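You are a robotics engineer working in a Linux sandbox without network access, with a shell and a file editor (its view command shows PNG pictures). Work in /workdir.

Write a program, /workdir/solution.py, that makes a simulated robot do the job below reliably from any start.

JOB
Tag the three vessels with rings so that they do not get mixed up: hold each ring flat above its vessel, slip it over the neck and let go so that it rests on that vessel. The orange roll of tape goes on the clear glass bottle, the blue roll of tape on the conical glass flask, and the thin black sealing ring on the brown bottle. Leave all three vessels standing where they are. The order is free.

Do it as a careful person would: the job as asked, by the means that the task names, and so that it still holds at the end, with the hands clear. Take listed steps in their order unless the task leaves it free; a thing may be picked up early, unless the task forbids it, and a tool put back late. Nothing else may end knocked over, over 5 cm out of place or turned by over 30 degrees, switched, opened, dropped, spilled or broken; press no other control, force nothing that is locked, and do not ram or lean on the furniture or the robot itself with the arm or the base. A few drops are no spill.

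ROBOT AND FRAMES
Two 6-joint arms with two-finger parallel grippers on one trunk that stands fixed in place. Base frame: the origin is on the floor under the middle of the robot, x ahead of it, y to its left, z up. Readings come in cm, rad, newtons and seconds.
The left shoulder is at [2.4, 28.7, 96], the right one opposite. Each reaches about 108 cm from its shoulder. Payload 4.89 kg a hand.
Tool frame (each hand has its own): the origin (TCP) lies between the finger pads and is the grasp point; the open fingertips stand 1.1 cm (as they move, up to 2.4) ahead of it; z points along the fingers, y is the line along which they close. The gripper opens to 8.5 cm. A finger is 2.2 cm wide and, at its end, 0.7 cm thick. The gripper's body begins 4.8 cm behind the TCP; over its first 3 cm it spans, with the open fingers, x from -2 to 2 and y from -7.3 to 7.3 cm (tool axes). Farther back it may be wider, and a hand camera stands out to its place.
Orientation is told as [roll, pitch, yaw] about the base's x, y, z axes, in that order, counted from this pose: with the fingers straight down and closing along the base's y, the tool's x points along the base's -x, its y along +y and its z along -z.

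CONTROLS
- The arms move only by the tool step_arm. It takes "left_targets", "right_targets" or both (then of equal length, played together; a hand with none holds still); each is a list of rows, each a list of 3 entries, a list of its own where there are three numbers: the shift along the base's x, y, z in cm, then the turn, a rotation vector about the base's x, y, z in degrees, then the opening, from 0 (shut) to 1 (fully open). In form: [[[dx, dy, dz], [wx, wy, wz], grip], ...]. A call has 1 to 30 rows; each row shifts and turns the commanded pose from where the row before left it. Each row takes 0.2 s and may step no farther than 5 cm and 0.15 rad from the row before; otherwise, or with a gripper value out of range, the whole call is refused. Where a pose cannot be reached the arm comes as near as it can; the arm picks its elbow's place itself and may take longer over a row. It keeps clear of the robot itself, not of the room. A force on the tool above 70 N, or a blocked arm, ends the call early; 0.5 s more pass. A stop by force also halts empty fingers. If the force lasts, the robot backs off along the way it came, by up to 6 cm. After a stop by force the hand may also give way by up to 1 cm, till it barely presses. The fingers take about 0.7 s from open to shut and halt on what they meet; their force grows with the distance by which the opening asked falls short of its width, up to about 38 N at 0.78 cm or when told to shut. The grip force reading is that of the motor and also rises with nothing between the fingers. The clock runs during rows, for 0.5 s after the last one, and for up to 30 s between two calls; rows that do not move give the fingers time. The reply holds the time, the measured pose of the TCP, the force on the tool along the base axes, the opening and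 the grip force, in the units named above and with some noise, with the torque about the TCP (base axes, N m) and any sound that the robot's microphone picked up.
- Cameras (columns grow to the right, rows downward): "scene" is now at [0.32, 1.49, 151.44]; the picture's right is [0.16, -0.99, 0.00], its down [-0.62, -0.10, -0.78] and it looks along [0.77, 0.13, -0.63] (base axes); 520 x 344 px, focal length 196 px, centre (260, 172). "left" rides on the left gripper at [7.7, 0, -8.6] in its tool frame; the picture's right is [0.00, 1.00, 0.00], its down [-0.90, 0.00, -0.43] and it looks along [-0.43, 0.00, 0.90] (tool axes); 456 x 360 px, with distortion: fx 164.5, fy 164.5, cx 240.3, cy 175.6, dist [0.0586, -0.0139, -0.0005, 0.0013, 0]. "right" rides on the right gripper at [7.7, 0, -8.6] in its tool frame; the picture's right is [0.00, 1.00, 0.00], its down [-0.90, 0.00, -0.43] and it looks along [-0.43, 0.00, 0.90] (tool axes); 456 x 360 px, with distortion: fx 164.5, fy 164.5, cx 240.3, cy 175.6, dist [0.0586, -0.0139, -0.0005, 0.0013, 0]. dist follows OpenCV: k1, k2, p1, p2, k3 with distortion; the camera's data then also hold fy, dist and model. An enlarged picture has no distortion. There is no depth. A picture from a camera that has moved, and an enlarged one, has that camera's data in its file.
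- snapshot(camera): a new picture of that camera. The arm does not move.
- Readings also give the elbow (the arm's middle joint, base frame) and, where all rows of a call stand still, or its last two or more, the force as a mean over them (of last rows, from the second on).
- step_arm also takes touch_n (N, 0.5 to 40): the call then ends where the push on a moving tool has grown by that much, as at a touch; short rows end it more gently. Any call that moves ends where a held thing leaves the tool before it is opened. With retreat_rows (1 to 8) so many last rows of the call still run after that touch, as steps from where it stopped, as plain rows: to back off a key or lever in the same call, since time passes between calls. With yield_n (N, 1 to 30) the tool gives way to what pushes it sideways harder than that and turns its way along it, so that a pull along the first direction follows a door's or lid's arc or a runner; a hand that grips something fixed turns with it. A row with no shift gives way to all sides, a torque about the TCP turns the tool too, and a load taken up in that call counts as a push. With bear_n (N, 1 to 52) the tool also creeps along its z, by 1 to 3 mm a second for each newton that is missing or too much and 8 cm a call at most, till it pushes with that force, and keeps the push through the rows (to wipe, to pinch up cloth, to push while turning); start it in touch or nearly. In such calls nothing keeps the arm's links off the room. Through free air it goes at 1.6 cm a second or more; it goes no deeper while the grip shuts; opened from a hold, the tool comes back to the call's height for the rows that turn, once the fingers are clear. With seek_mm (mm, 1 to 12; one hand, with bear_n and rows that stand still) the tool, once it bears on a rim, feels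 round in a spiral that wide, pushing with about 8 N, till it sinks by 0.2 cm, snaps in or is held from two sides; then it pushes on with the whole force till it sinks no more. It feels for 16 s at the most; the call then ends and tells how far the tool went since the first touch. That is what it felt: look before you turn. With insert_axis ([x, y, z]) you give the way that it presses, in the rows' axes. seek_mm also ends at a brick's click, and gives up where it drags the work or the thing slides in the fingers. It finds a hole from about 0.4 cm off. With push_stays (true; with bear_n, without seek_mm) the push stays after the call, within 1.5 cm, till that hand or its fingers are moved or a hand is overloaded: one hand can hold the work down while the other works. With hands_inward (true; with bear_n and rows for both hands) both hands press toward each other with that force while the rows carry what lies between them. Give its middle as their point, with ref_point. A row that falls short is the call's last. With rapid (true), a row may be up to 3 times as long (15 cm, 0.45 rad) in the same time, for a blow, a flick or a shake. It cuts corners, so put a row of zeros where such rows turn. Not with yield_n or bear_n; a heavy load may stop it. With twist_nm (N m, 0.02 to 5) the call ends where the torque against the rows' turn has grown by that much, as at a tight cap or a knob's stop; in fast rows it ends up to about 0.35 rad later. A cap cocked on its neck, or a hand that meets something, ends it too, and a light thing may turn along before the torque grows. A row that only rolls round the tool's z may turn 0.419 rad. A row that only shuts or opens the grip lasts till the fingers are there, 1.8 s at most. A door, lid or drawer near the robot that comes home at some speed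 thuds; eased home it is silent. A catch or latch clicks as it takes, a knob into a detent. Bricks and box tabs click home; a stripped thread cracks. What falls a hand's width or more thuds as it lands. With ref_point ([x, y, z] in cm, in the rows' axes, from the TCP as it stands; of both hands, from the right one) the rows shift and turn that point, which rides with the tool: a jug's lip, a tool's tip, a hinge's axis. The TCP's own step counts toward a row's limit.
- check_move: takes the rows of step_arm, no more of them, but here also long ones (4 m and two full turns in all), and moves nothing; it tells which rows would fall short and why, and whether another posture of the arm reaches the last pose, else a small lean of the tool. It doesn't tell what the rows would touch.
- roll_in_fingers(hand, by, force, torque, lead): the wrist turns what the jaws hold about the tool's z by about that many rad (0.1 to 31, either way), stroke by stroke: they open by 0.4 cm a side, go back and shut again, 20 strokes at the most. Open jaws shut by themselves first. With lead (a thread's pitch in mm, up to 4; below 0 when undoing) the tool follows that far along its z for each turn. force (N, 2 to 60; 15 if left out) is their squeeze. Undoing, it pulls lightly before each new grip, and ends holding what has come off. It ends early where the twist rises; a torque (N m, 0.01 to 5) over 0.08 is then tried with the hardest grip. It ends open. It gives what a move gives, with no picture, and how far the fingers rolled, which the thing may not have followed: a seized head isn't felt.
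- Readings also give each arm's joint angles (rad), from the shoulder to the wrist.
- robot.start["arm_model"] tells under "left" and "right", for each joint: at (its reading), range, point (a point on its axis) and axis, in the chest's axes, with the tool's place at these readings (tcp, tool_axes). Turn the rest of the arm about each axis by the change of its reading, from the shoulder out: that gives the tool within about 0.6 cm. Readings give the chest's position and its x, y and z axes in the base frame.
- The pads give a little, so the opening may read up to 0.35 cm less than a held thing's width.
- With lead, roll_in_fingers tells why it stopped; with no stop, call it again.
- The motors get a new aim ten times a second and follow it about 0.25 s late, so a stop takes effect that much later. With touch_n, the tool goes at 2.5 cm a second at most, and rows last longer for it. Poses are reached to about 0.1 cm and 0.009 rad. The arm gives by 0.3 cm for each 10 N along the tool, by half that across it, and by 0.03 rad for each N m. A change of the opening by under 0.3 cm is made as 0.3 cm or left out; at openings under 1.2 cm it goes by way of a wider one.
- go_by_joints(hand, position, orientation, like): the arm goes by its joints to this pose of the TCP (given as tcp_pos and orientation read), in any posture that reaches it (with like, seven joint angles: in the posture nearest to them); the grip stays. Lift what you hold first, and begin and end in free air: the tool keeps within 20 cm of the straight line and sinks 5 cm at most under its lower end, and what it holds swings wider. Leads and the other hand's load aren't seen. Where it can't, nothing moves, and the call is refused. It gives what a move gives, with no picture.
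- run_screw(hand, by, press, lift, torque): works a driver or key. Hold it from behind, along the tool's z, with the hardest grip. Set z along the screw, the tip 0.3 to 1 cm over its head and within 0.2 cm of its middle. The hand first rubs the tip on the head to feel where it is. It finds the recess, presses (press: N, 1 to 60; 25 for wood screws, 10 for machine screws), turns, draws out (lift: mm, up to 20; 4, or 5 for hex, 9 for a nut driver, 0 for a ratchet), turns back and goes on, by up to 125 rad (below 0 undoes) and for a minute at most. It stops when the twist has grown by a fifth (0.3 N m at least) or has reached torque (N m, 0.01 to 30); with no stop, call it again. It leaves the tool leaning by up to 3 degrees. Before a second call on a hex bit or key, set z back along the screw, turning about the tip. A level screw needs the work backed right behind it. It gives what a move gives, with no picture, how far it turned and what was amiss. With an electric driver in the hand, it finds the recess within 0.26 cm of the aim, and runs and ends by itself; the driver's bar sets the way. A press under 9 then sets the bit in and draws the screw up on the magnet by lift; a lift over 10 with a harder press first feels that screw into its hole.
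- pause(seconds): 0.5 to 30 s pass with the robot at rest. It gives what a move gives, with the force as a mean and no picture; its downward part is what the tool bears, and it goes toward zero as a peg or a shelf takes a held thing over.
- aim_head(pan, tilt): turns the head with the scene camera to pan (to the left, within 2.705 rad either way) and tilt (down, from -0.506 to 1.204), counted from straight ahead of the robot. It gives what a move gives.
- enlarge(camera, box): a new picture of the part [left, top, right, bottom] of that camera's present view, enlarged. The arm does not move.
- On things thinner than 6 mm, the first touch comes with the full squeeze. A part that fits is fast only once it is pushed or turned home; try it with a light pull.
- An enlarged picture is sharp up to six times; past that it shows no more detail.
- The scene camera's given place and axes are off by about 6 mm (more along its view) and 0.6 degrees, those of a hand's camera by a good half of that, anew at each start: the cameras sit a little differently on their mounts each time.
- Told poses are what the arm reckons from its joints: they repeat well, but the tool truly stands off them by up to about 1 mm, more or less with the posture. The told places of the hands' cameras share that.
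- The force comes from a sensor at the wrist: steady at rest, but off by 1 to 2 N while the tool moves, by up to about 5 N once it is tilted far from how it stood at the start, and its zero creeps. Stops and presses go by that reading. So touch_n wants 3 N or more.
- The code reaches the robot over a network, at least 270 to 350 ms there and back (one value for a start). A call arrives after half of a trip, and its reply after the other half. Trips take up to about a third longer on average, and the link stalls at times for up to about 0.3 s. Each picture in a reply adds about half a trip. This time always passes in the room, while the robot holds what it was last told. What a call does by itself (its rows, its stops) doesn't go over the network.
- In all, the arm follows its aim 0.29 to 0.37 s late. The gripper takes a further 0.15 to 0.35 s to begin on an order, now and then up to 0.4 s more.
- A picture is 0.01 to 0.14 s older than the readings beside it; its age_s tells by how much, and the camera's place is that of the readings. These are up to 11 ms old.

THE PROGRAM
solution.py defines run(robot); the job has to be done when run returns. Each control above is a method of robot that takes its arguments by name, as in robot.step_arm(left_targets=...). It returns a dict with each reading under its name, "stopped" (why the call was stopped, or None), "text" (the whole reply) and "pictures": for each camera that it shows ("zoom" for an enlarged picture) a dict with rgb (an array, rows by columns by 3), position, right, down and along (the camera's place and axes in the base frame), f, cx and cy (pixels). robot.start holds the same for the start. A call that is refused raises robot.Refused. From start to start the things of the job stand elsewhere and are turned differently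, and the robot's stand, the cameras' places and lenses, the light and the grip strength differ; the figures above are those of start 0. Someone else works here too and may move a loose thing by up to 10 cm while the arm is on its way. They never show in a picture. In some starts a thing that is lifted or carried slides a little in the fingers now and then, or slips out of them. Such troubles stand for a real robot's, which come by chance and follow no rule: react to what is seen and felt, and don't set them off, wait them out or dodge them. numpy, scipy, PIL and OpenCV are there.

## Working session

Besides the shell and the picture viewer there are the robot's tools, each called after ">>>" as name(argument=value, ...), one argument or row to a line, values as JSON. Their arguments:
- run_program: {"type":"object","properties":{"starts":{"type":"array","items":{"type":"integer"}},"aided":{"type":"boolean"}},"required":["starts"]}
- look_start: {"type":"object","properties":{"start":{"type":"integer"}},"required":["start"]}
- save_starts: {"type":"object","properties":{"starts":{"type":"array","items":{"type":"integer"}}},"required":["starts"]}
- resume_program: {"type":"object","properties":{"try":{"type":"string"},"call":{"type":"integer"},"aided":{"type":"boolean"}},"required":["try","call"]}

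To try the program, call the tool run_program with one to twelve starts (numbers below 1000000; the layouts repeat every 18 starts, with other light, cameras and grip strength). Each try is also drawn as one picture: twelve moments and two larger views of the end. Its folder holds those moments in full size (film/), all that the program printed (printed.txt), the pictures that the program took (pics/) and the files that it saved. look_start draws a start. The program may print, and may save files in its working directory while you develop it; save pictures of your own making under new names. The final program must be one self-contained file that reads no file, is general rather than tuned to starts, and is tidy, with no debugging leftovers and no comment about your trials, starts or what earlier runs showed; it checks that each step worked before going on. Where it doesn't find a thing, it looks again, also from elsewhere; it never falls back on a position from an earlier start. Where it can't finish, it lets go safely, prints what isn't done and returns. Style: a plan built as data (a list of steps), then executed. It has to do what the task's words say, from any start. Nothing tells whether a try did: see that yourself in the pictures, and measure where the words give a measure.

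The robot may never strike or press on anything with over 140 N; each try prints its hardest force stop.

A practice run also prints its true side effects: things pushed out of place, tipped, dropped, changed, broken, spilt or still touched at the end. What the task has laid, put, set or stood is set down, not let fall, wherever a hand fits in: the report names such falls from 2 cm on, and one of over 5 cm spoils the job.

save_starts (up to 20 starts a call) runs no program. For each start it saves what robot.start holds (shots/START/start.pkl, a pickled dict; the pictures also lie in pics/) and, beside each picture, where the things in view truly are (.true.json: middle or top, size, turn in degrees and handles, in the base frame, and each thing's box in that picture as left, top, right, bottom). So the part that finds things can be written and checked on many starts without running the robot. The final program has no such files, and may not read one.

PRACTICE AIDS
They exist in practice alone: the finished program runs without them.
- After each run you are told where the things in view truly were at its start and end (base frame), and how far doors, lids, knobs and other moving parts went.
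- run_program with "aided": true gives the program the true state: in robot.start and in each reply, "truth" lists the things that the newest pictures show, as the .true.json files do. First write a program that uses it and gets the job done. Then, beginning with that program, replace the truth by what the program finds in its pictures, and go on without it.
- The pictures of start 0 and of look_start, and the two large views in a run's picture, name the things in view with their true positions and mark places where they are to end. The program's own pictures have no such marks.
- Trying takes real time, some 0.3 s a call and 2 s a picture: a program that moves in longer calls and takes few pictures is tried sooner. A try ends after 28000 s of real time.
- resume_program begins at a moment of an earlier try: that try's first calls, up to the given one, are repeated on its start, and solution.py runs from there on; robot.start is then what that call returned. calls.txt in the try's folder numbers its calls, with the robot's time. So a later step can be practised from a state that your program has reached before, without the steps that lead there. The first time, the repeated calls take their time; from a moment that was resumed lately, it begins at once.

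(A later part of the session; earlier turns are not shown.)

```bash
cd /workdir && ls && cat mk.sh && wc -l p*.py && cat p1_things.py p3_arm.py
```

```text
base.py
core.py
data
det.py
dev.py
e_lift.py
e_resume.py
e_survey.py
e_thread.py
ev.py
exp_head.py
final.py
fine.py
full.py
grips.py
hook.py
kin.py
lay.py
lib0.py
lib1.py
m2.py
mk.sh
mont.py
p1_things.py
p2_vision.py
p3_arm.py
p4_job.py
pics
prof.py
prof2.py
projv.py
runs
shots
show.py
solution.py
start0
t_det.py
t_det2.py
t_det3.py
t_lay.py
t_sur.py
t_top.py
tally.py
tr.py
cat p1_things.py p2_vision.py p3_arm.py p4_job.py > full.py
grep -v '^ *note(' full.py > final.py
cp full.py core.py; printf '\ndef note(*w): pass\n' >> core.py
cat full.py hook.py > solution.py
   79 p1_things.py
  241 p2_vision.py
  183 p3_arm.py
  443 p4_job.py
   15 prof.py
   12 prof2.py
    7 projv.py
  980 total
"""Slip each of three rings over the neck of its vessel.

The hand works leaning, with its camera on top, so that the camera looks straight down through
the ring that it holds and sees the ring and the vessel's lip in the same picture.
Lengths are in cm, angles in degrees, forces in newtons, all in the base frame.
"""
from collections import namedtuple

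import cv2
import numpy as np
from scipy import ndimage
from scipy.spatial.transform import Rotation

UP = np.array([0.0, 0.0, 1.0])
BENCH = 90.0                                  # height of the bench top
AREA = ((44.0, -58.0), (102.0, 58.0))         # the part of the bench that is searched
CARRY = BENCH + 19.0                          # a carried ring's underside clears every vessel
LEAN = 40.0                                   # puts the hand camera above the held ring
FULL_GAP = 8.5

# ---------------------------------------------------------------- the things

# A mark is a level circle on a thing, at height z with radius r, as it shows in a channel of a
# picture: a "rise" or "fall" going outwards, a dark "line", dark spots on both "flanks", or a "patch".
# A thing counts as found where its marks score at least "sure".
Mark = namedtuple("Mark", "channel kind z r contrast blur")

# A ring is "width" wide in the grip and is taken with the fingertips "lift" above its underside.
# It shows by its "marks" where it lies free and by its "worn" marks on its vessel. A tape may also
# stand on its edge; then only its "colour" shows.
Ring = namedtuple("Ring", "name radius hole height width lift sure marks worn colour")
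ORANGE = (Mark("warm", "rise", 1.9, 1.99, 0.03, 0.25), Mark("warm", "fall", 1.9, 3.39, 0.03, 0.25))
BLUE = (Mark("warm", "fall", 1.9, 1.99, 0.03, 0.25), Mark("warm", "rise", 1.9, 3.39, 0.03, 0.25))
ORANGE_TAPE = Ring("orange tape", 3.39, 1.99, 1.9, 6.5, 0.3, 0.48, ORANGE, ORANGE, "orange")
BLUE_TAPE = Ring("blue tape", 3.39, 1.99, 1.9, 6.5, 0.3, 0.48, BLUE, BLUE, "blue")
SEALING_RING = Ring(
    "sealing ring", 2.9, 1.98, 0.7, 5.5, 0.08, 0.5,
    (Mark("grey", "rise", 0.4, 2.92, 0.1, 0.2), Mark("grey", "fall", 0.6, 2.38, 0.1, 0.2)),
    (Mark("grey", "rise", 0.6, 1.95, 0.1, 0.15), Mark("grey", "fall", 0.6, 2.42, 0.1, 0.15)), None)

# A vessel's outline is a stack of cylinders (radius, top). Its ring comes to rest at the height
# "seat". Its "mouth" is the circles (radius, kind) that its top shows from straight above.
Vessel = namedtuple("Vessel", "name height seat outline mouth sure marks")
CLEAR_BOTTLE = Vessel(
    "clear bottle", 16.8, 13.2, ((3.9, 12.5), (1.9, 16.8)), ((1.82, "line"), (1.66, "line")), 0.3,
    (Mark("grey", "line", 16.8, 1.7, 0.02, 0.15), Mark("grey", "rise", 0.2, 3.6, 0.01, 0.3),
     Mark("grey", "flanks", 13.0, 1.6, 0.4, 0.25), Mark("grey", "flanks", 14.0, 1.35, 0.4, 0.25),
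     Mark("grey", "flanks", 16.5, 1.65, 0.2, 0.15), Mark("grey", "flanks", 7.0, 3.8, 0.08, 0.12)))
FLASK = Vessel(
    "conical flask", 14.5, 9.9, ((4.2, 4.0), (3.2, 8.0), (1.9, 14.5)), ((1.58, "line"),), 0.52,
    (Mark("grey", "line", 14.4, 1.75, 0.01, 0.15), Mark("grey", "rise", 0.2, 4.05, 0.01, 0.25)))
BROWN_BOTTLE = Vessel(
    "brown bottle", 14.5, 11.7, ((3.4, 10.5), (2.5, 12.0), (1.3, 14.5)), ((1.17, "fall"),), 0.45,
    (Mark("grey", "rise", 14.5, 1.3, 0.05, 0.2), Mark("grey", "rise", 9.0, 3.4, 0.1, 0.3),
     Mark("grey", "rise", 0.3, 3.4, 0.05, 0.3)))

PAIRS = ((BLUE_TAPE, FLASK), (ORANGE_TAPE, CLEAR_BOTTLE), (SEALING_RING, BROWN_BOTTLE))


class Setback(Exception):
    """A step did not work out; the ring has to be taken up afresh."""


def unit(vector):
    return vector / np.linalg.norm(vector)


def at(xy, z):
    return np.array([xy[0], xy[1], z], float)


def apart(a, b):
    return float(np.hypot(a[0] - b[0], a[1] - b[1]))


def rotation(axis, degrees):
    return Rotation.from_rotvec(np.radians(degrees) * unit(axis)).as_matrix()


# ---------------------------------------------------------------- an arm

# The hand as balls (x, y, z, radius) in the tool frame, with the fingers open.
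HAND = np.array(
    [(0, side * y, z, r) for side in (1, -1) for y, z, r in (
        (4.9, 0, 1.3), (5, -1.7, 1.4), (5.5, -3.6, 1.9), (5.6, -6, 2.2), (5.3, -8, 2.2), (2.3, -6.5, 2.2))]
    + [(0, 0, z, 4.1) for z in (-10, -13, -16, -19, -22, -26)]
    + [(8.6, 0, -9.6, 2.1), (5.5, 0, -11.2, 1.3), (-4, 0, -9.8, 2.6)], float)
FINGER_BALLS = 12

# A stance is the hand's lean from upright and its turn from the plane of the arm. The last joint
# has its stops at a turn of 0 and 360, so any two stances are joined by the turns between them.
Stance = namedtuple("Stance", "turn lean")


def fingertip(gap):
    """How far the fingertips stand ahead of the TCP at this opening."""
    return float(np.sqrt(5.75 ** 2 - (gap / 2 - 0.55) ** 2)) - 3.3


def tool_axes(heading, lean):
    """Tool axes with the camera on the heading's side and the fingers leaning towards it."""
    ahead = np.array([np.cos(np.radians(heading)), np.sin(np.radians(heading)), 0.0])
    sine, cosine = np.sin(np.radians(lean)), np.cos(np.radians(lean))
    return np.array([cosine * ahead + sine * UP, (ahead[1], -ahead[0], 0.0), sine * ahead - cosine * UP]).T


def nip_point(ring, lean):
    """Where, in the tool frame, the middle of a ring's underside is when it is taken off the bench."""
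    axes = tool_axes(0, lean)
    tips = (1.1 * np.cos(np.radians(lean)) * lean / LEAN, 0, ring.lift + 1.1 * abs(axes[2, 0]))
    return np.array([0, 0, fingertip(ring.width)]) - axes.T @ tips


class Arm:
    """One arm, steered by its nip: the point of the tool where a held ring has its underside."""

    def __init__(self, robot, side):
        self.robot, self.side = robot, side
        self.take(robot.start)
        model, chest = robot.start["arm_model"][side], np.array(robot.start["chest position"])
        joints, normal = np.array(model["point"]) + chest, np.array(model["axis"][1])
        tcp, along = np.array(model["tcp"]) + chest, np.array(model["tool_axes"])[:, 2]
        self.base = joints[0]
        self.upper, self.fore = (np.linalg.norm(np.cross(joints[j] - joints[i], normal))
                                 for i, j in ((0, 3), (3, 4)))
        self.hand = (tcp - joints[5]) @ along
        wrist = tcp - self.hand * along
        self.link = np.linalg.norm(wrist - joints[5])
        self.wrist_offset, self.elbow_offset = (np.array([wrist, joints[3]]) - self.base) @ normal

        self.aim = self.tcp, self.axes
        self.opening = 1.0
        self.nip = nip_point(ORANGE_TAPE, LEAN)
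        self.stance = Stance((180 - self.bearing(wrist)) % 360, 0.0)
        self.idle_force = 0.0
        self.shift = None
        self.camera = View(robot.start["pictures"][side])
        self.camera.eye, self.camera.axes = (self.camera.eye - self.tcp) @ self.axes, self.axes.T @ self.camera.axes

    def take(self, reply):
        """Keep the readings of a reply."""
        self.stopped = reply["stopped"]
        self.tcp = np.array(reply[f"{self.side}_tcp_pos"], float)
        self.axes = Rotation.from_euler("xyz", reply[f"{self.side}_orientation"]).as_matrix() * (-1, 1, -1)
        self.gap = reply[f"{self.side}_finger_gap"]

    def place(self):
        return self.tcp + self.axes @ self.nip

    def bearing(self, wrist):
        x, y = (wrist - self.base)[:2]
        return np.degrees(np.arctan2(y, x) - np.arcsin(np.clip(self.wrist_offset / np.hypot(x, y), -1, 1)))

    def axes_for(self, point, stance):
        heading = self.bearing(point) + stance.turn
        for _ in range(8):
            wrist = point - (self.hand + 2) * tool_axes(heading, stance.lean)[:, 2]
            heading = (heading + 2 * (self.bearing(wrist) + stance.turn)) / 3
        return tool_axes(heading, stance.lean)

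    def posture(self, tcp, axes):
        """The reach that is left over at this pose (below 0: none), and the arm as balls."""
        wrist = tcp - self.hand * axes[:, 2]
        bearing = np.radians(self.bearing(wrist))
        ahead = np.array([np.cos(bearing), np.sin(bearing), 0.0])
        normal = np.array([-ahead[1], ahead[0], 0.0])
        link = unit(np.cross(axes[:, 2], normal))
        knuckle = wrist - self.link * link
        out, high = (knuckle - self.base) @ ahead, knuckle[2] - self.base[2]
        span = np.hypot(out, high)
        rise = np.arctan2(high, out) + np.arccos(np.clip(
            (self.upper ** 2 + span ** 2 - self.fore ** 2) / (2 * self.upper * span), -1, 1))
        elbow = self.base + self.upper * (np.cos(rise) * ahead + np.sin(rise) * UP) + self.elbow_offset * normal
        end = knuckle + (self.elbow_offset - self.wrist_offset) * normal
        balls = np.vstack([
            np.c_[tcp + HAND[:, :3] @ axes.T, HAND[:, 3]],
            np.linspace((*wrist, 4.2), (*(knuckle - 2 * link), 4.2), 5),
            np.linspace((*knuckle, 4.3), (*(end - 2 * np.sign(self.wrist_offset) * normal), 4.3), 5),
            np.linspace((*elbow, 5.5), (*end, 4.2), 12)])
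        spare = self.upper + self.fore - span
        return (spare if -link @ axes[:, 0] > np.cos(2.97) else -1.0), balls

    def follow(self, poses, step=4.5, **options):
        """Take the nip through poses (point, axes). False if the arm was stopped or fell short."""
        rows = []
        for point, axes in poses:
            tcp = point - axes @ self.nip
            shift = tcp - self.aim[0]
            turn = Rotation.from_matrix(axes @ self.aim[1].T).as_rotvec(degrees=True)
            count = int(max(np.linalg.norm(shift) / step, np.linalg.norm(turn) / 8) + 0.999) or 1
            rows += [[(shift / count).tolist(), (turn / count).tolist(), self.opening]] * count
            self.aim = tcp, axes
        for first in range(0, len(rows), 30):
            self.send(rows[first:first + 30], **options)
            if self.stopped:
                break
        arrived = not self.stopped and np.linalg.norm(self.tcp - self.aim[0]) < 1
        if not arrived:
            self.aim = self.tcp, self.axes
        return arrived

    def send(self, rows, **options):
        self.take(self.robot.step_arm(**{f"{self.side}_targets": rows}, **options))

    def go(self, point, axes=None, **options):
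        return self.follow([(point, self.aim[1] if axes is None else axes)], **options)

    def aimed(self):
        return self.aim[0] + self.aim[1] @ self.nip

    def sweep(self, stops):
        """The poses on the way through stops (point, stance)."""
        poses, here = [], np.r_[self.aimed(), self.stance]
        for point, stance in stops:
            there = np.r_[point, stance]
            count = int(max(np.linalg.norm((there - here)[:3]) / 3.5, np.hypot(*(there - here)[3:]) / 6.5)) + 1
            poses += [(way[:3], self.axes_for(way[:3], Stance(*way[3:])))
                      for way in np.linspace(here, there, count + 1)[1:]]
            here = there
        return poses

    def travel(self, point, stance):
        """Go there above the vessels. The hand turns its back only near the arm's base, upright."""
        stops = [(point, stance)]
        if (stance.turn - 180) * (self.stance.turn - 180) < 0:
            berth = np.array([54.0, 0.85 * self.base[1], CARRY + 12])
            stops[:0] = [(berth, Stance(turn, 0.0)) for turn in (self.stance.turn, stance.turn)]
        arrived = self.follow(self.sweep(stops))
        tcp, axes = self.aim
        heading = np.degrees(np.arctan2(axes[0, 1], -axes[1, 1]))
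        self.stance = Stance((heading - self.bearing(tcp - self.hand * axes[:, 2])) % 360,
                             np.degrees(np.arcsin(axes[2, 0])))
        return arrived

    def bear(self, force, turn, drift=(0, 0, 0)):
        """Press the nip down with this force while it turns (a rotation vector) and drifts."""
        row = [np.divide(drift, 4).tolist(), np.divide(turn, 4).tolist(), self.opening]
        self.send([row] * 4, bear_n=float(max(self.idle_force + force, 1)), insert_axis=[0, 0, -1],
                  ref_point=(self.axes @ self.nip).tolist())
        self.aim = self.tcp, self.axes

    def settle(self):
        """Rest a moment in free air, and keep what the force sensor reads there."""
        reply = self.robot.pause(seconds=0.5)
        self.take(reply)
        self.idle_force = reply[f"{self.side}_force"][2]

    def grip(self, gap):
        self.opening = float(np.clip(gap / FULL_GAP, 0, 1))
        self.send([[[0, 0, 0], [0, 0, 0], self.opening]] * 2)

    def look(self, points):
        """A view from the hand camera, enlarged to these points. It also brings the pose up to date."""
        shift = np.zeros(3) if self.shift is None else self.shift
        box = self.camera.box_round((points - self.tcp) @ self.axes - shift)
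        view = View(self.robot.enlarge(camera=self.side, box=box)["pictures"]["zoom"])
        self.axes = Rotation.from_matrix(view.axes @ self.camera.axes.T).as_matrix()
        self.tcp = view.eye - self.axes @ self.camera.eye
        view.eye = view.eye + self.axes @ shift
        return view
```

```bash
cd /workdir && cat p4_job.py
```

```text
# ---------------------------------------------------------------- the bench

ROOMY = 3.0                                   # more clearance than this counts for nothing
TIGHT = 1.2                                   # with less, the ring is first moved to a freer spot
TURNS = (np.arange(15.0, 146.0, 10.0), np.arange(215.0, 346.0, 10.0))
OUTLOOKS = ((45.0, 43.0, 140.0, 46.0), (52.0, 24.0, 134.0, 36.0), (66.0, 46.0, 136.0, 42.0))   # x, y, z, lean
Way = namedtuple("Way", "room arm start end")


class Bench:
    """What was last seen on the bench, and the room that it leaves for a hand."""

    def __init__(self, robot, arms):
        self.robot, self.arms = robot, arms
        self.places = {}                      # where the things are
        self.bases = {}                       # how high the rings lie above the bench
        self.tagged = set()                   # the rings that rest on their vessels
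        self.standing = set()                 # the tapes that stand on their edges

    def withdraw(self, outlook=OUTLOOKS[0]):
        """Raise both hands to where their cameras overlook the bench from either side."""
        x, y, z, lean = outlook
        for arm in self.arms:
            point = np.array([x, np.sign(arm.base[1]) * y, z])
            heading = np.degrees(np.arctan2(-point[1], np.mean(AREA, 0)[0] - x))
            wrist = point - (arm.hand + 2) * tool_axes(heading, lean)[:, 2]
            if apart(arm.aimed(), point) > 2:
                arm.travel(point, Stance((heading - arm.bearing(wrist)) % 360, lean))

    def cameras(self):
        (near, right), (far, left) = AREA
        halves = [corners((near + 8, a, BENCH), (far - 10, b, CARRY - 2))
                  for a, b in ((right + 12, 3), (-3, left - 12))]
        self.robot.aim_head(pan=0.0, tilt=0.7)
        wide = View(self.robot.snapshot(camera="scene")["pictures"]["scene"])
        zooms = [self.robot.enlarge(camera="scene", box=wide.box_round(half)) for half in halves]
        return [([View(zoom["pictures"]["zoom"]) for zoom in zooms], 1.8)] + [
            ([arm.look(half) for half in halves], 1.0) for arm in self.arms]

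    def survey(self):
        """Find all six things afresh, from further outlooks as long as one is missing."""
        self.places, self.bases, self.tagged, self.standing = {}, {}, set(), set()
        for outlook in OUTLOOKS:
            self.withdraw(outlook)
            cameras = self.cameras()
            for vessel in (BROWN_BOTTLE, FLASK, CLEAR_BOTTLE):
                if vessel not in self.places:
                    self.find_vessel(vessel, cameras)
            for ring, vessel in PAIRS:
                if ring not in self.places:
                    self.find_ring(ring, vessel, cameras)
            if len(self.places) == 2 * len(PAIRS):
                break
        self.withdraw()

    def taken(self):
        return [self.places[vessel] for _, vessel in PAIRS if vessel in self.places]

    def find_vessel(self, vessel, cameras):
        score, place = locate(vessel.marks, cameras, AREA, taken=self.taken())
        note("found", vessel.name, place, score)
        if score >= vessel.sure:
            self.places[vessel] = place

    def find_ring(self, ring, vessel, cameras):
        """A ring lies on the bench, on its vessel's shoulder or on its lip, or it stands on its edge."""
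        sightings = [(*locate(ring.marks, cameras, AREA, taken=self.taken()), 0.0)]
        if vessel in self.places:
            near = (self.places[vessel] - 2, self.places[vessel] + 2)
            sightings += [(*locate(ring.worn, cameras, near, BENCH + base), base)
                          for base in (vessel.seat, vessel.height - 0.2)]
        score, place, base = max(sightings, key=lambda sighting: sighting[0])
        note("found", ring.name, place, score, base, [s[0] for s in sightings])
        if ring.colour and score < 0.6:
            patch, spot = locate([Mark(ring.colour, "patch", ring.radius, 0, 0, 1.3)], cameras, AREA, taken=self.taken())
            note("patch", ring.name, spot, patch)
            if patch > max(score, ring.sure):
                score, place, base = patch, spot, 0.0
                self.standing.add(ring)
        if score >= ring.sure:
            self.places[ring], self.bases[ring] = place, base
            if base == vessel.seat:
                self.tagged.add(ring)

    def lying(self, ring):
        """The middle of the ring's underside."""
        return at(self.places[ring], BENCH + self.bases[ring])

    def obstacles(self, exempt):
        """The other things as cylinders (x, y, radius, top)."""
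        cylinders = [(0.0, 0.0, 0.0, BENCH)]
        for thing in set(self.places) - set(exempt):
            if isinstance(thing, Vessel):
                outline = thing.outline
            else:
                outline = [(thing.radius, 2 * thing.radius if thing in self.standing else self.bases[thing] + thing.height)]
            cylinders += [(*self.places[thing], radius, BENCH + top) for radius, top in outline]
        return np.array(cylinders)

    def room(self, arm, tcp, axes, cylinders):
        """The least room round the arm at this pose: to the things, the bench and what stands behind."""
        spare, balls = arm.posture(tcp, axes)
        spare = min(spare, arm.posture(at(tcp, CARRY + 6), axes)[0])
        if spare < 1.5:
            return -np.inf
        beside = np.linalg.norm(balls[:, None, :2] - cylinders[:, :2], axis=-1) - cylinders[:, 2]
        above = balls[:, 2:3] - cylinders[:, 3]
        gaps = np.where((beside > 0) & (above > 0), np.hypot(beside, above), np.maximum(beside, above))
        back = max(place[0] for place in self.places.values()) + 8 + ROOMY
        body = balls[FINGER_BALLS:]
        return min((gaps - balls[:, 3:]).min(), (back - balls[:, 0] - balls[:, 3]).min(),
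                   (body[:, 2] - body[:, 3]).min() - BENCH, 1 + spare / 4, ROOMY)

    def best_stance(self, arm, ring, points, turns, leans=(LEAN,), exempt=(), twists=(0,)):
        """The roomiest and easiest stance for the hand at these points: (room, stance)."""
        cylinders = self.obstacles((ring, *exempt))
        rated = []
        for stance in (Stance(turn, lean) for turn in turns for lean in leans):
            nip = nip_point(ring, stance.lean)
            poses = [rotation(UP, twist) @ arm.axes_for(points[0], stance) for twist in twists]
            room = min(self.room(arm, point - axes @ nip, axes, cylinders) for axes in poses for point in points)
            awkward = abs(min(stance.turn, 360 - stance.turn) - 40) + apart(points[0], arm.base)
            rated.append((room - awkward / 300, stance))
        return max(rated)

    def best_arm(self, ring, points, leans):
        """The best of both arms and all turns for these points: (room, stance, arm)."""
        return max(((*self.best_stance(arm, ring, points, np.concatenate(TURNS), leans), arm) for arm in self.arms),
                   key=lambda option: option[0])

    def best_way(self, ring, vessel):
        """The arm and its stances for taking the ring and for putting it on."""
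        seat = at(self.places[vessel], BENCH + vessel.seat)
        ways = []
        for arm in self.arms:
            for turns in TURNS:
                start = self.best_stance(arm, ring, [self.lying(ring)], turns)
                end = self.best_stance(arm, ring, [seat], turns, exempt=[vessel], twists=(-10, 10))
                ways.append(Way(min(start[0], end[0]) + (start[0] + end[0]) / 100, arm, start[1], end[1]))
        return max(ways, key=lambda way: way.room)

    def freest(self, ring, spots, home):
        """Which of these spots has room all round for the ring and is near home."""
        cylinders = self.obstacles([ring])
        free = (np.linalg.norm(spots[:, None] - cylinders[:, :2], axis=-1) - cylinders[:, 2]).min(1)
        return spots[(np.minimum(free, 11) - np.linalg.norm(spots - home, axis=1) / 10).argmax()]

    def free_spot(self, ring):
        """A spot among the things for laying the ring down."""
        places = np.array(list(self.places.values()))
        spots = grid(places.min(0), places.max(0), 1.0).reshape(-1, 2)
        return self.freest(ring, spots, (self.places[ring] + places.mean(0)) / 2)


# ---------------------------------------------------------------- the job

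HOOKINGS = 12                                 # tries at getting a tape over a lip, in one grip
GRIPS = 7                                     # tries at each ring


class Job:
    def __init__(self, robot):
        self.bench = Bench(robot, [Arm(robot, side) for side in ("left", "right")])
        self.arm, self.way = self.bench.arms[0], None
        self.held = None                      # the ring in the hand
        self.ring_axis = None                 # its axis in the tool frame
        self.top = None                       # the middle of the top of its vessel

    # ---- taking a ring up and putting it down

    def lay_flat(self, ring, _):
        """Tip over a tape that stands on its edge, to the side with more room."""
        bench = self.bench
        if ring not in bench.standing:
            return
        place = bench.places[ring]
        _, stance, arm = bench.best_arm(ring, [at(place, CARRY)], [LEAN])
        self.approach(arm, ring, at(place, CARRY), stance)
        seen = measure_standing(arm.look(corners(at(place - 8, BENCH), at(place + 8, BENCH + 7))), ring, place)
        if seen is None:
            bench.standing.remove(ring)
            return
        place, facing = seen
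        middle = np.mean(list(bench.places.values()), 0)
        push = unit(bench.freest(ring, place + np.outer((4.5, -4.5), facing), middle) - place)
        start, end = (at(place + reach * push, BENCH + 2 * ring.radius - 1) for reach in (-3.5, 1.0))
        room, stance = bench.best_stance(arm, ring, [start, end], TURNS[int(stance.turn > 180)], (0, 20))
        note("topple", place, push, room, stance)
        if room < -1:
            raise Setback("there is no room to tip it over")
        self.approach(arm, ring, at(start, CARRY), stance)
        arm.grip(0)
        if arm.go(start, touch_n=4):
            arm.go(end, step=0.4, touch_n=4)
        arm.go(at(arm.aimed(), CARRY), step=2)
        self.recover()
        if ring in bench.standing:
            raise Setback("it still stands on its edge")

    def make_room(self, ring, vessel):
        """Move a ring that lies too close to its neighbours to a freer spot, with a steeper hand."""
        way = self.choose_way(ring, vessel)
        if way.room < TIGHT:
            room, stance, arm = self.bench.best_arm(ring, [self.bench.lying(ring)], (0, 20, LEAN))
            note("relay", way.room, room, stance, arm.side)
            if room > max(way.room, 0):
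                self.grasp(arm, ring, stance)
                self.recover()

    def choose_way(self, ring, vessel):
        if ring not in self.bench.places or vessel not in self.bench.places:
            raise Setback("it or its vessel is out of sight")
        return self.bench.best_way(ring, vessel)

    def pick(self, ring, vessel):
        self.way = self.choose_way(ring, vessel)
        note("way", self.way.room, self.way.arm.side, self.way.start, self.way.end)
        if self.way.room < 0:
            raise Setback("there is no room for the hand")
        self.grasp(self.way.arm, ring, self.way.start)

    def approach(self, arm, ring, point, stance):
        self.arm = arm
        arm.nip = nip_point(ring, stance.lean)
        if not arm.travel(point, stance):
            raise Setback("the hand did not get above it")

    def grasp(self, arm, ring, stance):
        """Go down round the ring in stages, with a look before each, shut the fingers and lift."""
        place = self.bench.lying(ring)
        self.approach(arm, ring, at(place, max(CARRY, place[2] + 8)), stance)
        for height, reach, step in ((6.0, 2.5, 4.5), (ring.height + 0.6, 1.5, 4.5), (0.0, 1.0, 0.3)):
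            place = self.find_near(ring, place, reach)
            stops = [(at(place, z), arm.aim[1]) for z in (arm.aimed()[2], place[2] + height)]
            if not arm.follow(stops, step=step, touch_n=4) and arm.place()[2] > place[2] + 0.3:
                raise Setback("the hand met something on its way down")
            if arm.shift is None:
                view = arm.look(arm.tcp + corners((-1.5, -5.5, -1), (1.5, 5.5, 2)) @ arm.axes.T)
                arm.shift = camera_shift(view, arm.tcp, arm.axes, FULL_GAP)
                note("shift", arm.shift)
        if apart(self.find_near(ring, place, 1.5), place) > 0.5:
            raise Setback("it is not between the fingers")
        arm.grip(ring.width - 1.3)
        self.held = ring
        self.check_grip()
        self.move(at(place, CARRY), step=2)

    def find_near(self, ring, guess, reach):
        half = reach + 5
        view = self.arm.look(corners(guess - (half, half, 0), guess + (half, half, ring.height)))
        score, place = locate(ring.marks, [([view], 0.3)], (guess[:2] - reach, guess[:2] + reach), guess[2])
        note("near", ring.name, place, score, place - guess[:2])
        if score < 0.55:
            raise Setback("it is no longer where it was")
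        return at(place, guess[2])

    def holding(self):
        return self.held is not None and abs(self.arm.gap - self.held.width) < 0.9

    def check_grip(self):
        if not self.holding():
            raise Setback("it is not in the fingers")

    def move(self, point, axes=None, **options):
        """Move the held ring through free air."""
        arrived = self.arm.go(point, axes, **options)
        self.check_grip()
        if not arrived:
            raise Setback("the hand was stopped on its way")

    def put_down(self):
        """Bring the held ring down on a free spot of the bench."""
        arm, ring = self.arm, self.held
        spot = at(self.bench.free_spot(ring), BENCH)
        _, stance = self.bench.best_stance(arm, ring, [spot], TURNS[int(arm.stance.turn > 180)], [arm.stance.lean])
        note("put down", spot, stance)
        arm.go(at(arm.aimed(), max(arm.aimed()[2], CARRY)), step=1)
        if arm.travel(at(spot, CARRY), stance) and arm.go(spot + 1.5 * UP, touch_n=5):
            arm.go(spot - UP, step=0.2, touch_n=3)

    def let_go(self, *_):
        arm = self.arm
        arm.grip(FULL_GAP)
        self.held = None
        arm.go(at(arm.aimed(), max(arm.aimed()[2], CARRY + 1)), step=1.5)

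    # ---- putting it on

    def carry(self, ring, vessel):
        self.top = at(self.bench.places[vessel], BENCH + vessel.height)
        arrived = self.arm.travel(self.top + 5 * UP, self.way.end)
        self.check_grip()
        if not arrived:
            raise Setback("the hand did not get above the vessel")
        self.ring_axis = UP @ self.arm.axes
        self.centre_over(vessel, self.arm.aim[1], (5.0, 2.0, 0.8))

    def centre_over(self, vessel, axes, heights):
        """Bring the ring down through these heights over the vessel, looking through it at each."""
        arm, ring = self.arm, self.held
        for height in heights:
            self.move(self.top + height * UP, self.levelled(axes), step=1)
            face = arm.place() + ring.height * UP
            view = arm.look(corners(face - (3, 3, 0), face + (3, 3, 0)))
            seen = measure_ring(view, ring, arm.place())
            if seen is not None:
                arm.nip, self.ring_axis = (seen[0] - arm.tcp) @ arm.axes, seen[1] @ arm.axes
                note("gauge", arm.nip, seen[1][:2] * 57.3)
            top = measure_top(view, vessel, self.top, 0.6 + height / 4)
            note("top", top, None if top is None else top - self.top[:2])
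            if top is not None:
                self.top[:2] = top
        if seen is None:
            raise Setback("it sits askew in the fingers")
        if top is None:
            raise Setback("the vessel's top does not show through it")

    def levelled(self, axes):
        """The nearest tool axes at which the held ring is level."""
        return Rotation.align_vectors(UP, axes @ self.ring_axis)[0].as_matrix() @ axes

    def depth(self):
        """How far the ring's underside is below the vessel's top."""
        return self.top[2] - self.arm.place()[2]

    def sink(self, depth, force, step=0.15):
        """Go straight down to this depth or to a touch. True if the ring got there."""
        if self.depth() < depth:
            self.arm.go(at(self.arm.aimed(), self.top[2] - depth), step=step, touch_n=force)
        self.check_grip()
        return self.depth() > depth - 0.25

    def thread(self, ring, vessel):
        """Get the ring over the vessel's lip."""
        arm = self.arm
        square = self.levelled(arm.aim[1])
        if ring.hole - vessel.outline[-1][0] > 0.3:
            self.move(self.top + 0.8 * UP, square)
            if not self.sink(1.2, 3, step=0.3):
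                raise Setback("it caught on the vessel's top")
            return
        self.move(self.top + 0.8 * UP + 0.35 * unit(at(square[:, 1], 0)), square)
        if self.sink(1.0, 3, step=0.12):
            raise Setback("the vessel's lip is not under it")
        note("RIM", -self.depth())
        self.top[2] = arm.place()[2]
        for attempt in range(HOOKINGS):
            sense, side = (-1) ** attempt, (-1) ** (attempt // 2)
            axes = rotation(UP, -7 * sense) @ square
            self.move(at(arm.aimed(), self.top[2] + 0.8), step=0.2)
            self.centre_over(vessel, axes, (0.8,))
            arm.settle()
            self.hook(self.levelled(axes), side, sense, 5 if attempt % 3 == 2 else 8)
            passed = self.press_on(sense)
            note("TRIAL", (vessel.name,), "PASS" if passed else "fail", attempt, -self.depth())
            if passed:
                return
            self.top[:2] = arm.place()[:2]
        raise Setback("it does not go over the lip")

    def hook(self, axes, side, sense, dip):
        """A tape fits its lip closely: dip one side over the lip, then roll it level with a light twist."""
        arm = self.arm
        low = side * unit(at(axes[:, 1], 0))
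        hinge = np.cross(UP, low)
        path = ((0.25, 0.7, 10), (0.25, 0.12, 10), (-0.15, 0.12, 10), (-0.15, -0.1, dip))
        arm.follow([(self.top + aside * low + up * UP, rotation(hinge, tilt) @ axes) for aside, up, tilt in path],
                   step=0.15, touch_n=3)
        for _ in range(4):
            self.check_grip()
            arm.bear(2.5, 4 * sense * UP - 1.2 * hinge, -0.05 * low)
            note("roll", -self.depth())
            if self.depth() > 0.3:
                break
        arm.go(at(self.top, arm.aimed()[2]), self.levelled(rotation(UP, -2 * sense) @ arm.aim[1]))

    def press_on(self, sense):
        """Push the level ring on, with a wiggle where it binds part way. False if it sits on the lip."""
        for force in (5, 7, 10):
            if self.sink(1.1, force):
                return True
            if self.depth() < 0.15:
                break
            note("wiggle", -self.depth())
            sense = -sense
            self.arm.bear(force - 1, 3 * sense * UP)
        return self.depth() > 0.85

    def lower(self, ring, vessel):
        """Go down the neck until the vessel takes the ring's weight."""
        seat = vessel.height - vessel.seat
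        for wiggle in range(6):
            if self.sink(seat + 1.2, 4 + 2 * wiggle, step=0.25):
                raise Setback("the vessel is not under it")
            note("lowered", seat - self.depth())
            if self.depth() > seat - 0.7:
                break
            self.arm.bear(4, 4 * (-1) ** wiggle * UP)

    def confirm(self, ring, vessel):
        self.bench.survey()
        if ring not in self.bench.tagged:
            raise Setback("it is not on its vessel")

    def recover(self):
        """Free the hand and look over the bench again."""
        self.arm.settle()
        if self.holding():
            self.put_down()
        self.let_go()
        self.bench.survey()


# ---------------------------------------------------------------- the plan

Step = namedtuple("Step", "action ring vessel")
ACTIONS = (Job.lay_flat, Job.make_room, Job.pick, Job.carry, Job.thread, Job.lower, Job.let_go, Job.confirm)


def make_plan(bench, setbacks):
    """The steps for the rings that are still to do; those with fewer setbacks come first."""
    pairs = [(ring, vessel) for ring, vessel in PAIRS if ring not in bench.tagged and setbacks[ring] < GRIPS
             and ring in bench.places and vessel in bench.places]
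    pairs.sort(key=lambda pair: setbacks[pair[0]])
    return [Step(action, ring, vessel) for ring, vessel in pairs for action in ACTIONS]


def run(robot):
    job = Job(robot)
    setbacks = {ring: 0 for ring, _ in PAIRS}
    job.bench.survey()
    while plan := make_plan(job.bench, setbacks):
        try:
            for step in plan:
                step.action(job, step.ring, step.vessel)
        except (Setback, robot.Refused) as setback:
            print(f"Setback with the {step.ring.name}: {setback}.")
            note("SETBACK", step.ring.name, setback)
            setbacks[step.ring] += 1
            job.recover()
    for ring, vessel in PAIRS:
        if ring not in job.bench.tagged:
            print(f"Not done: the {ring.name} is not on the {vessel.name}.")
```

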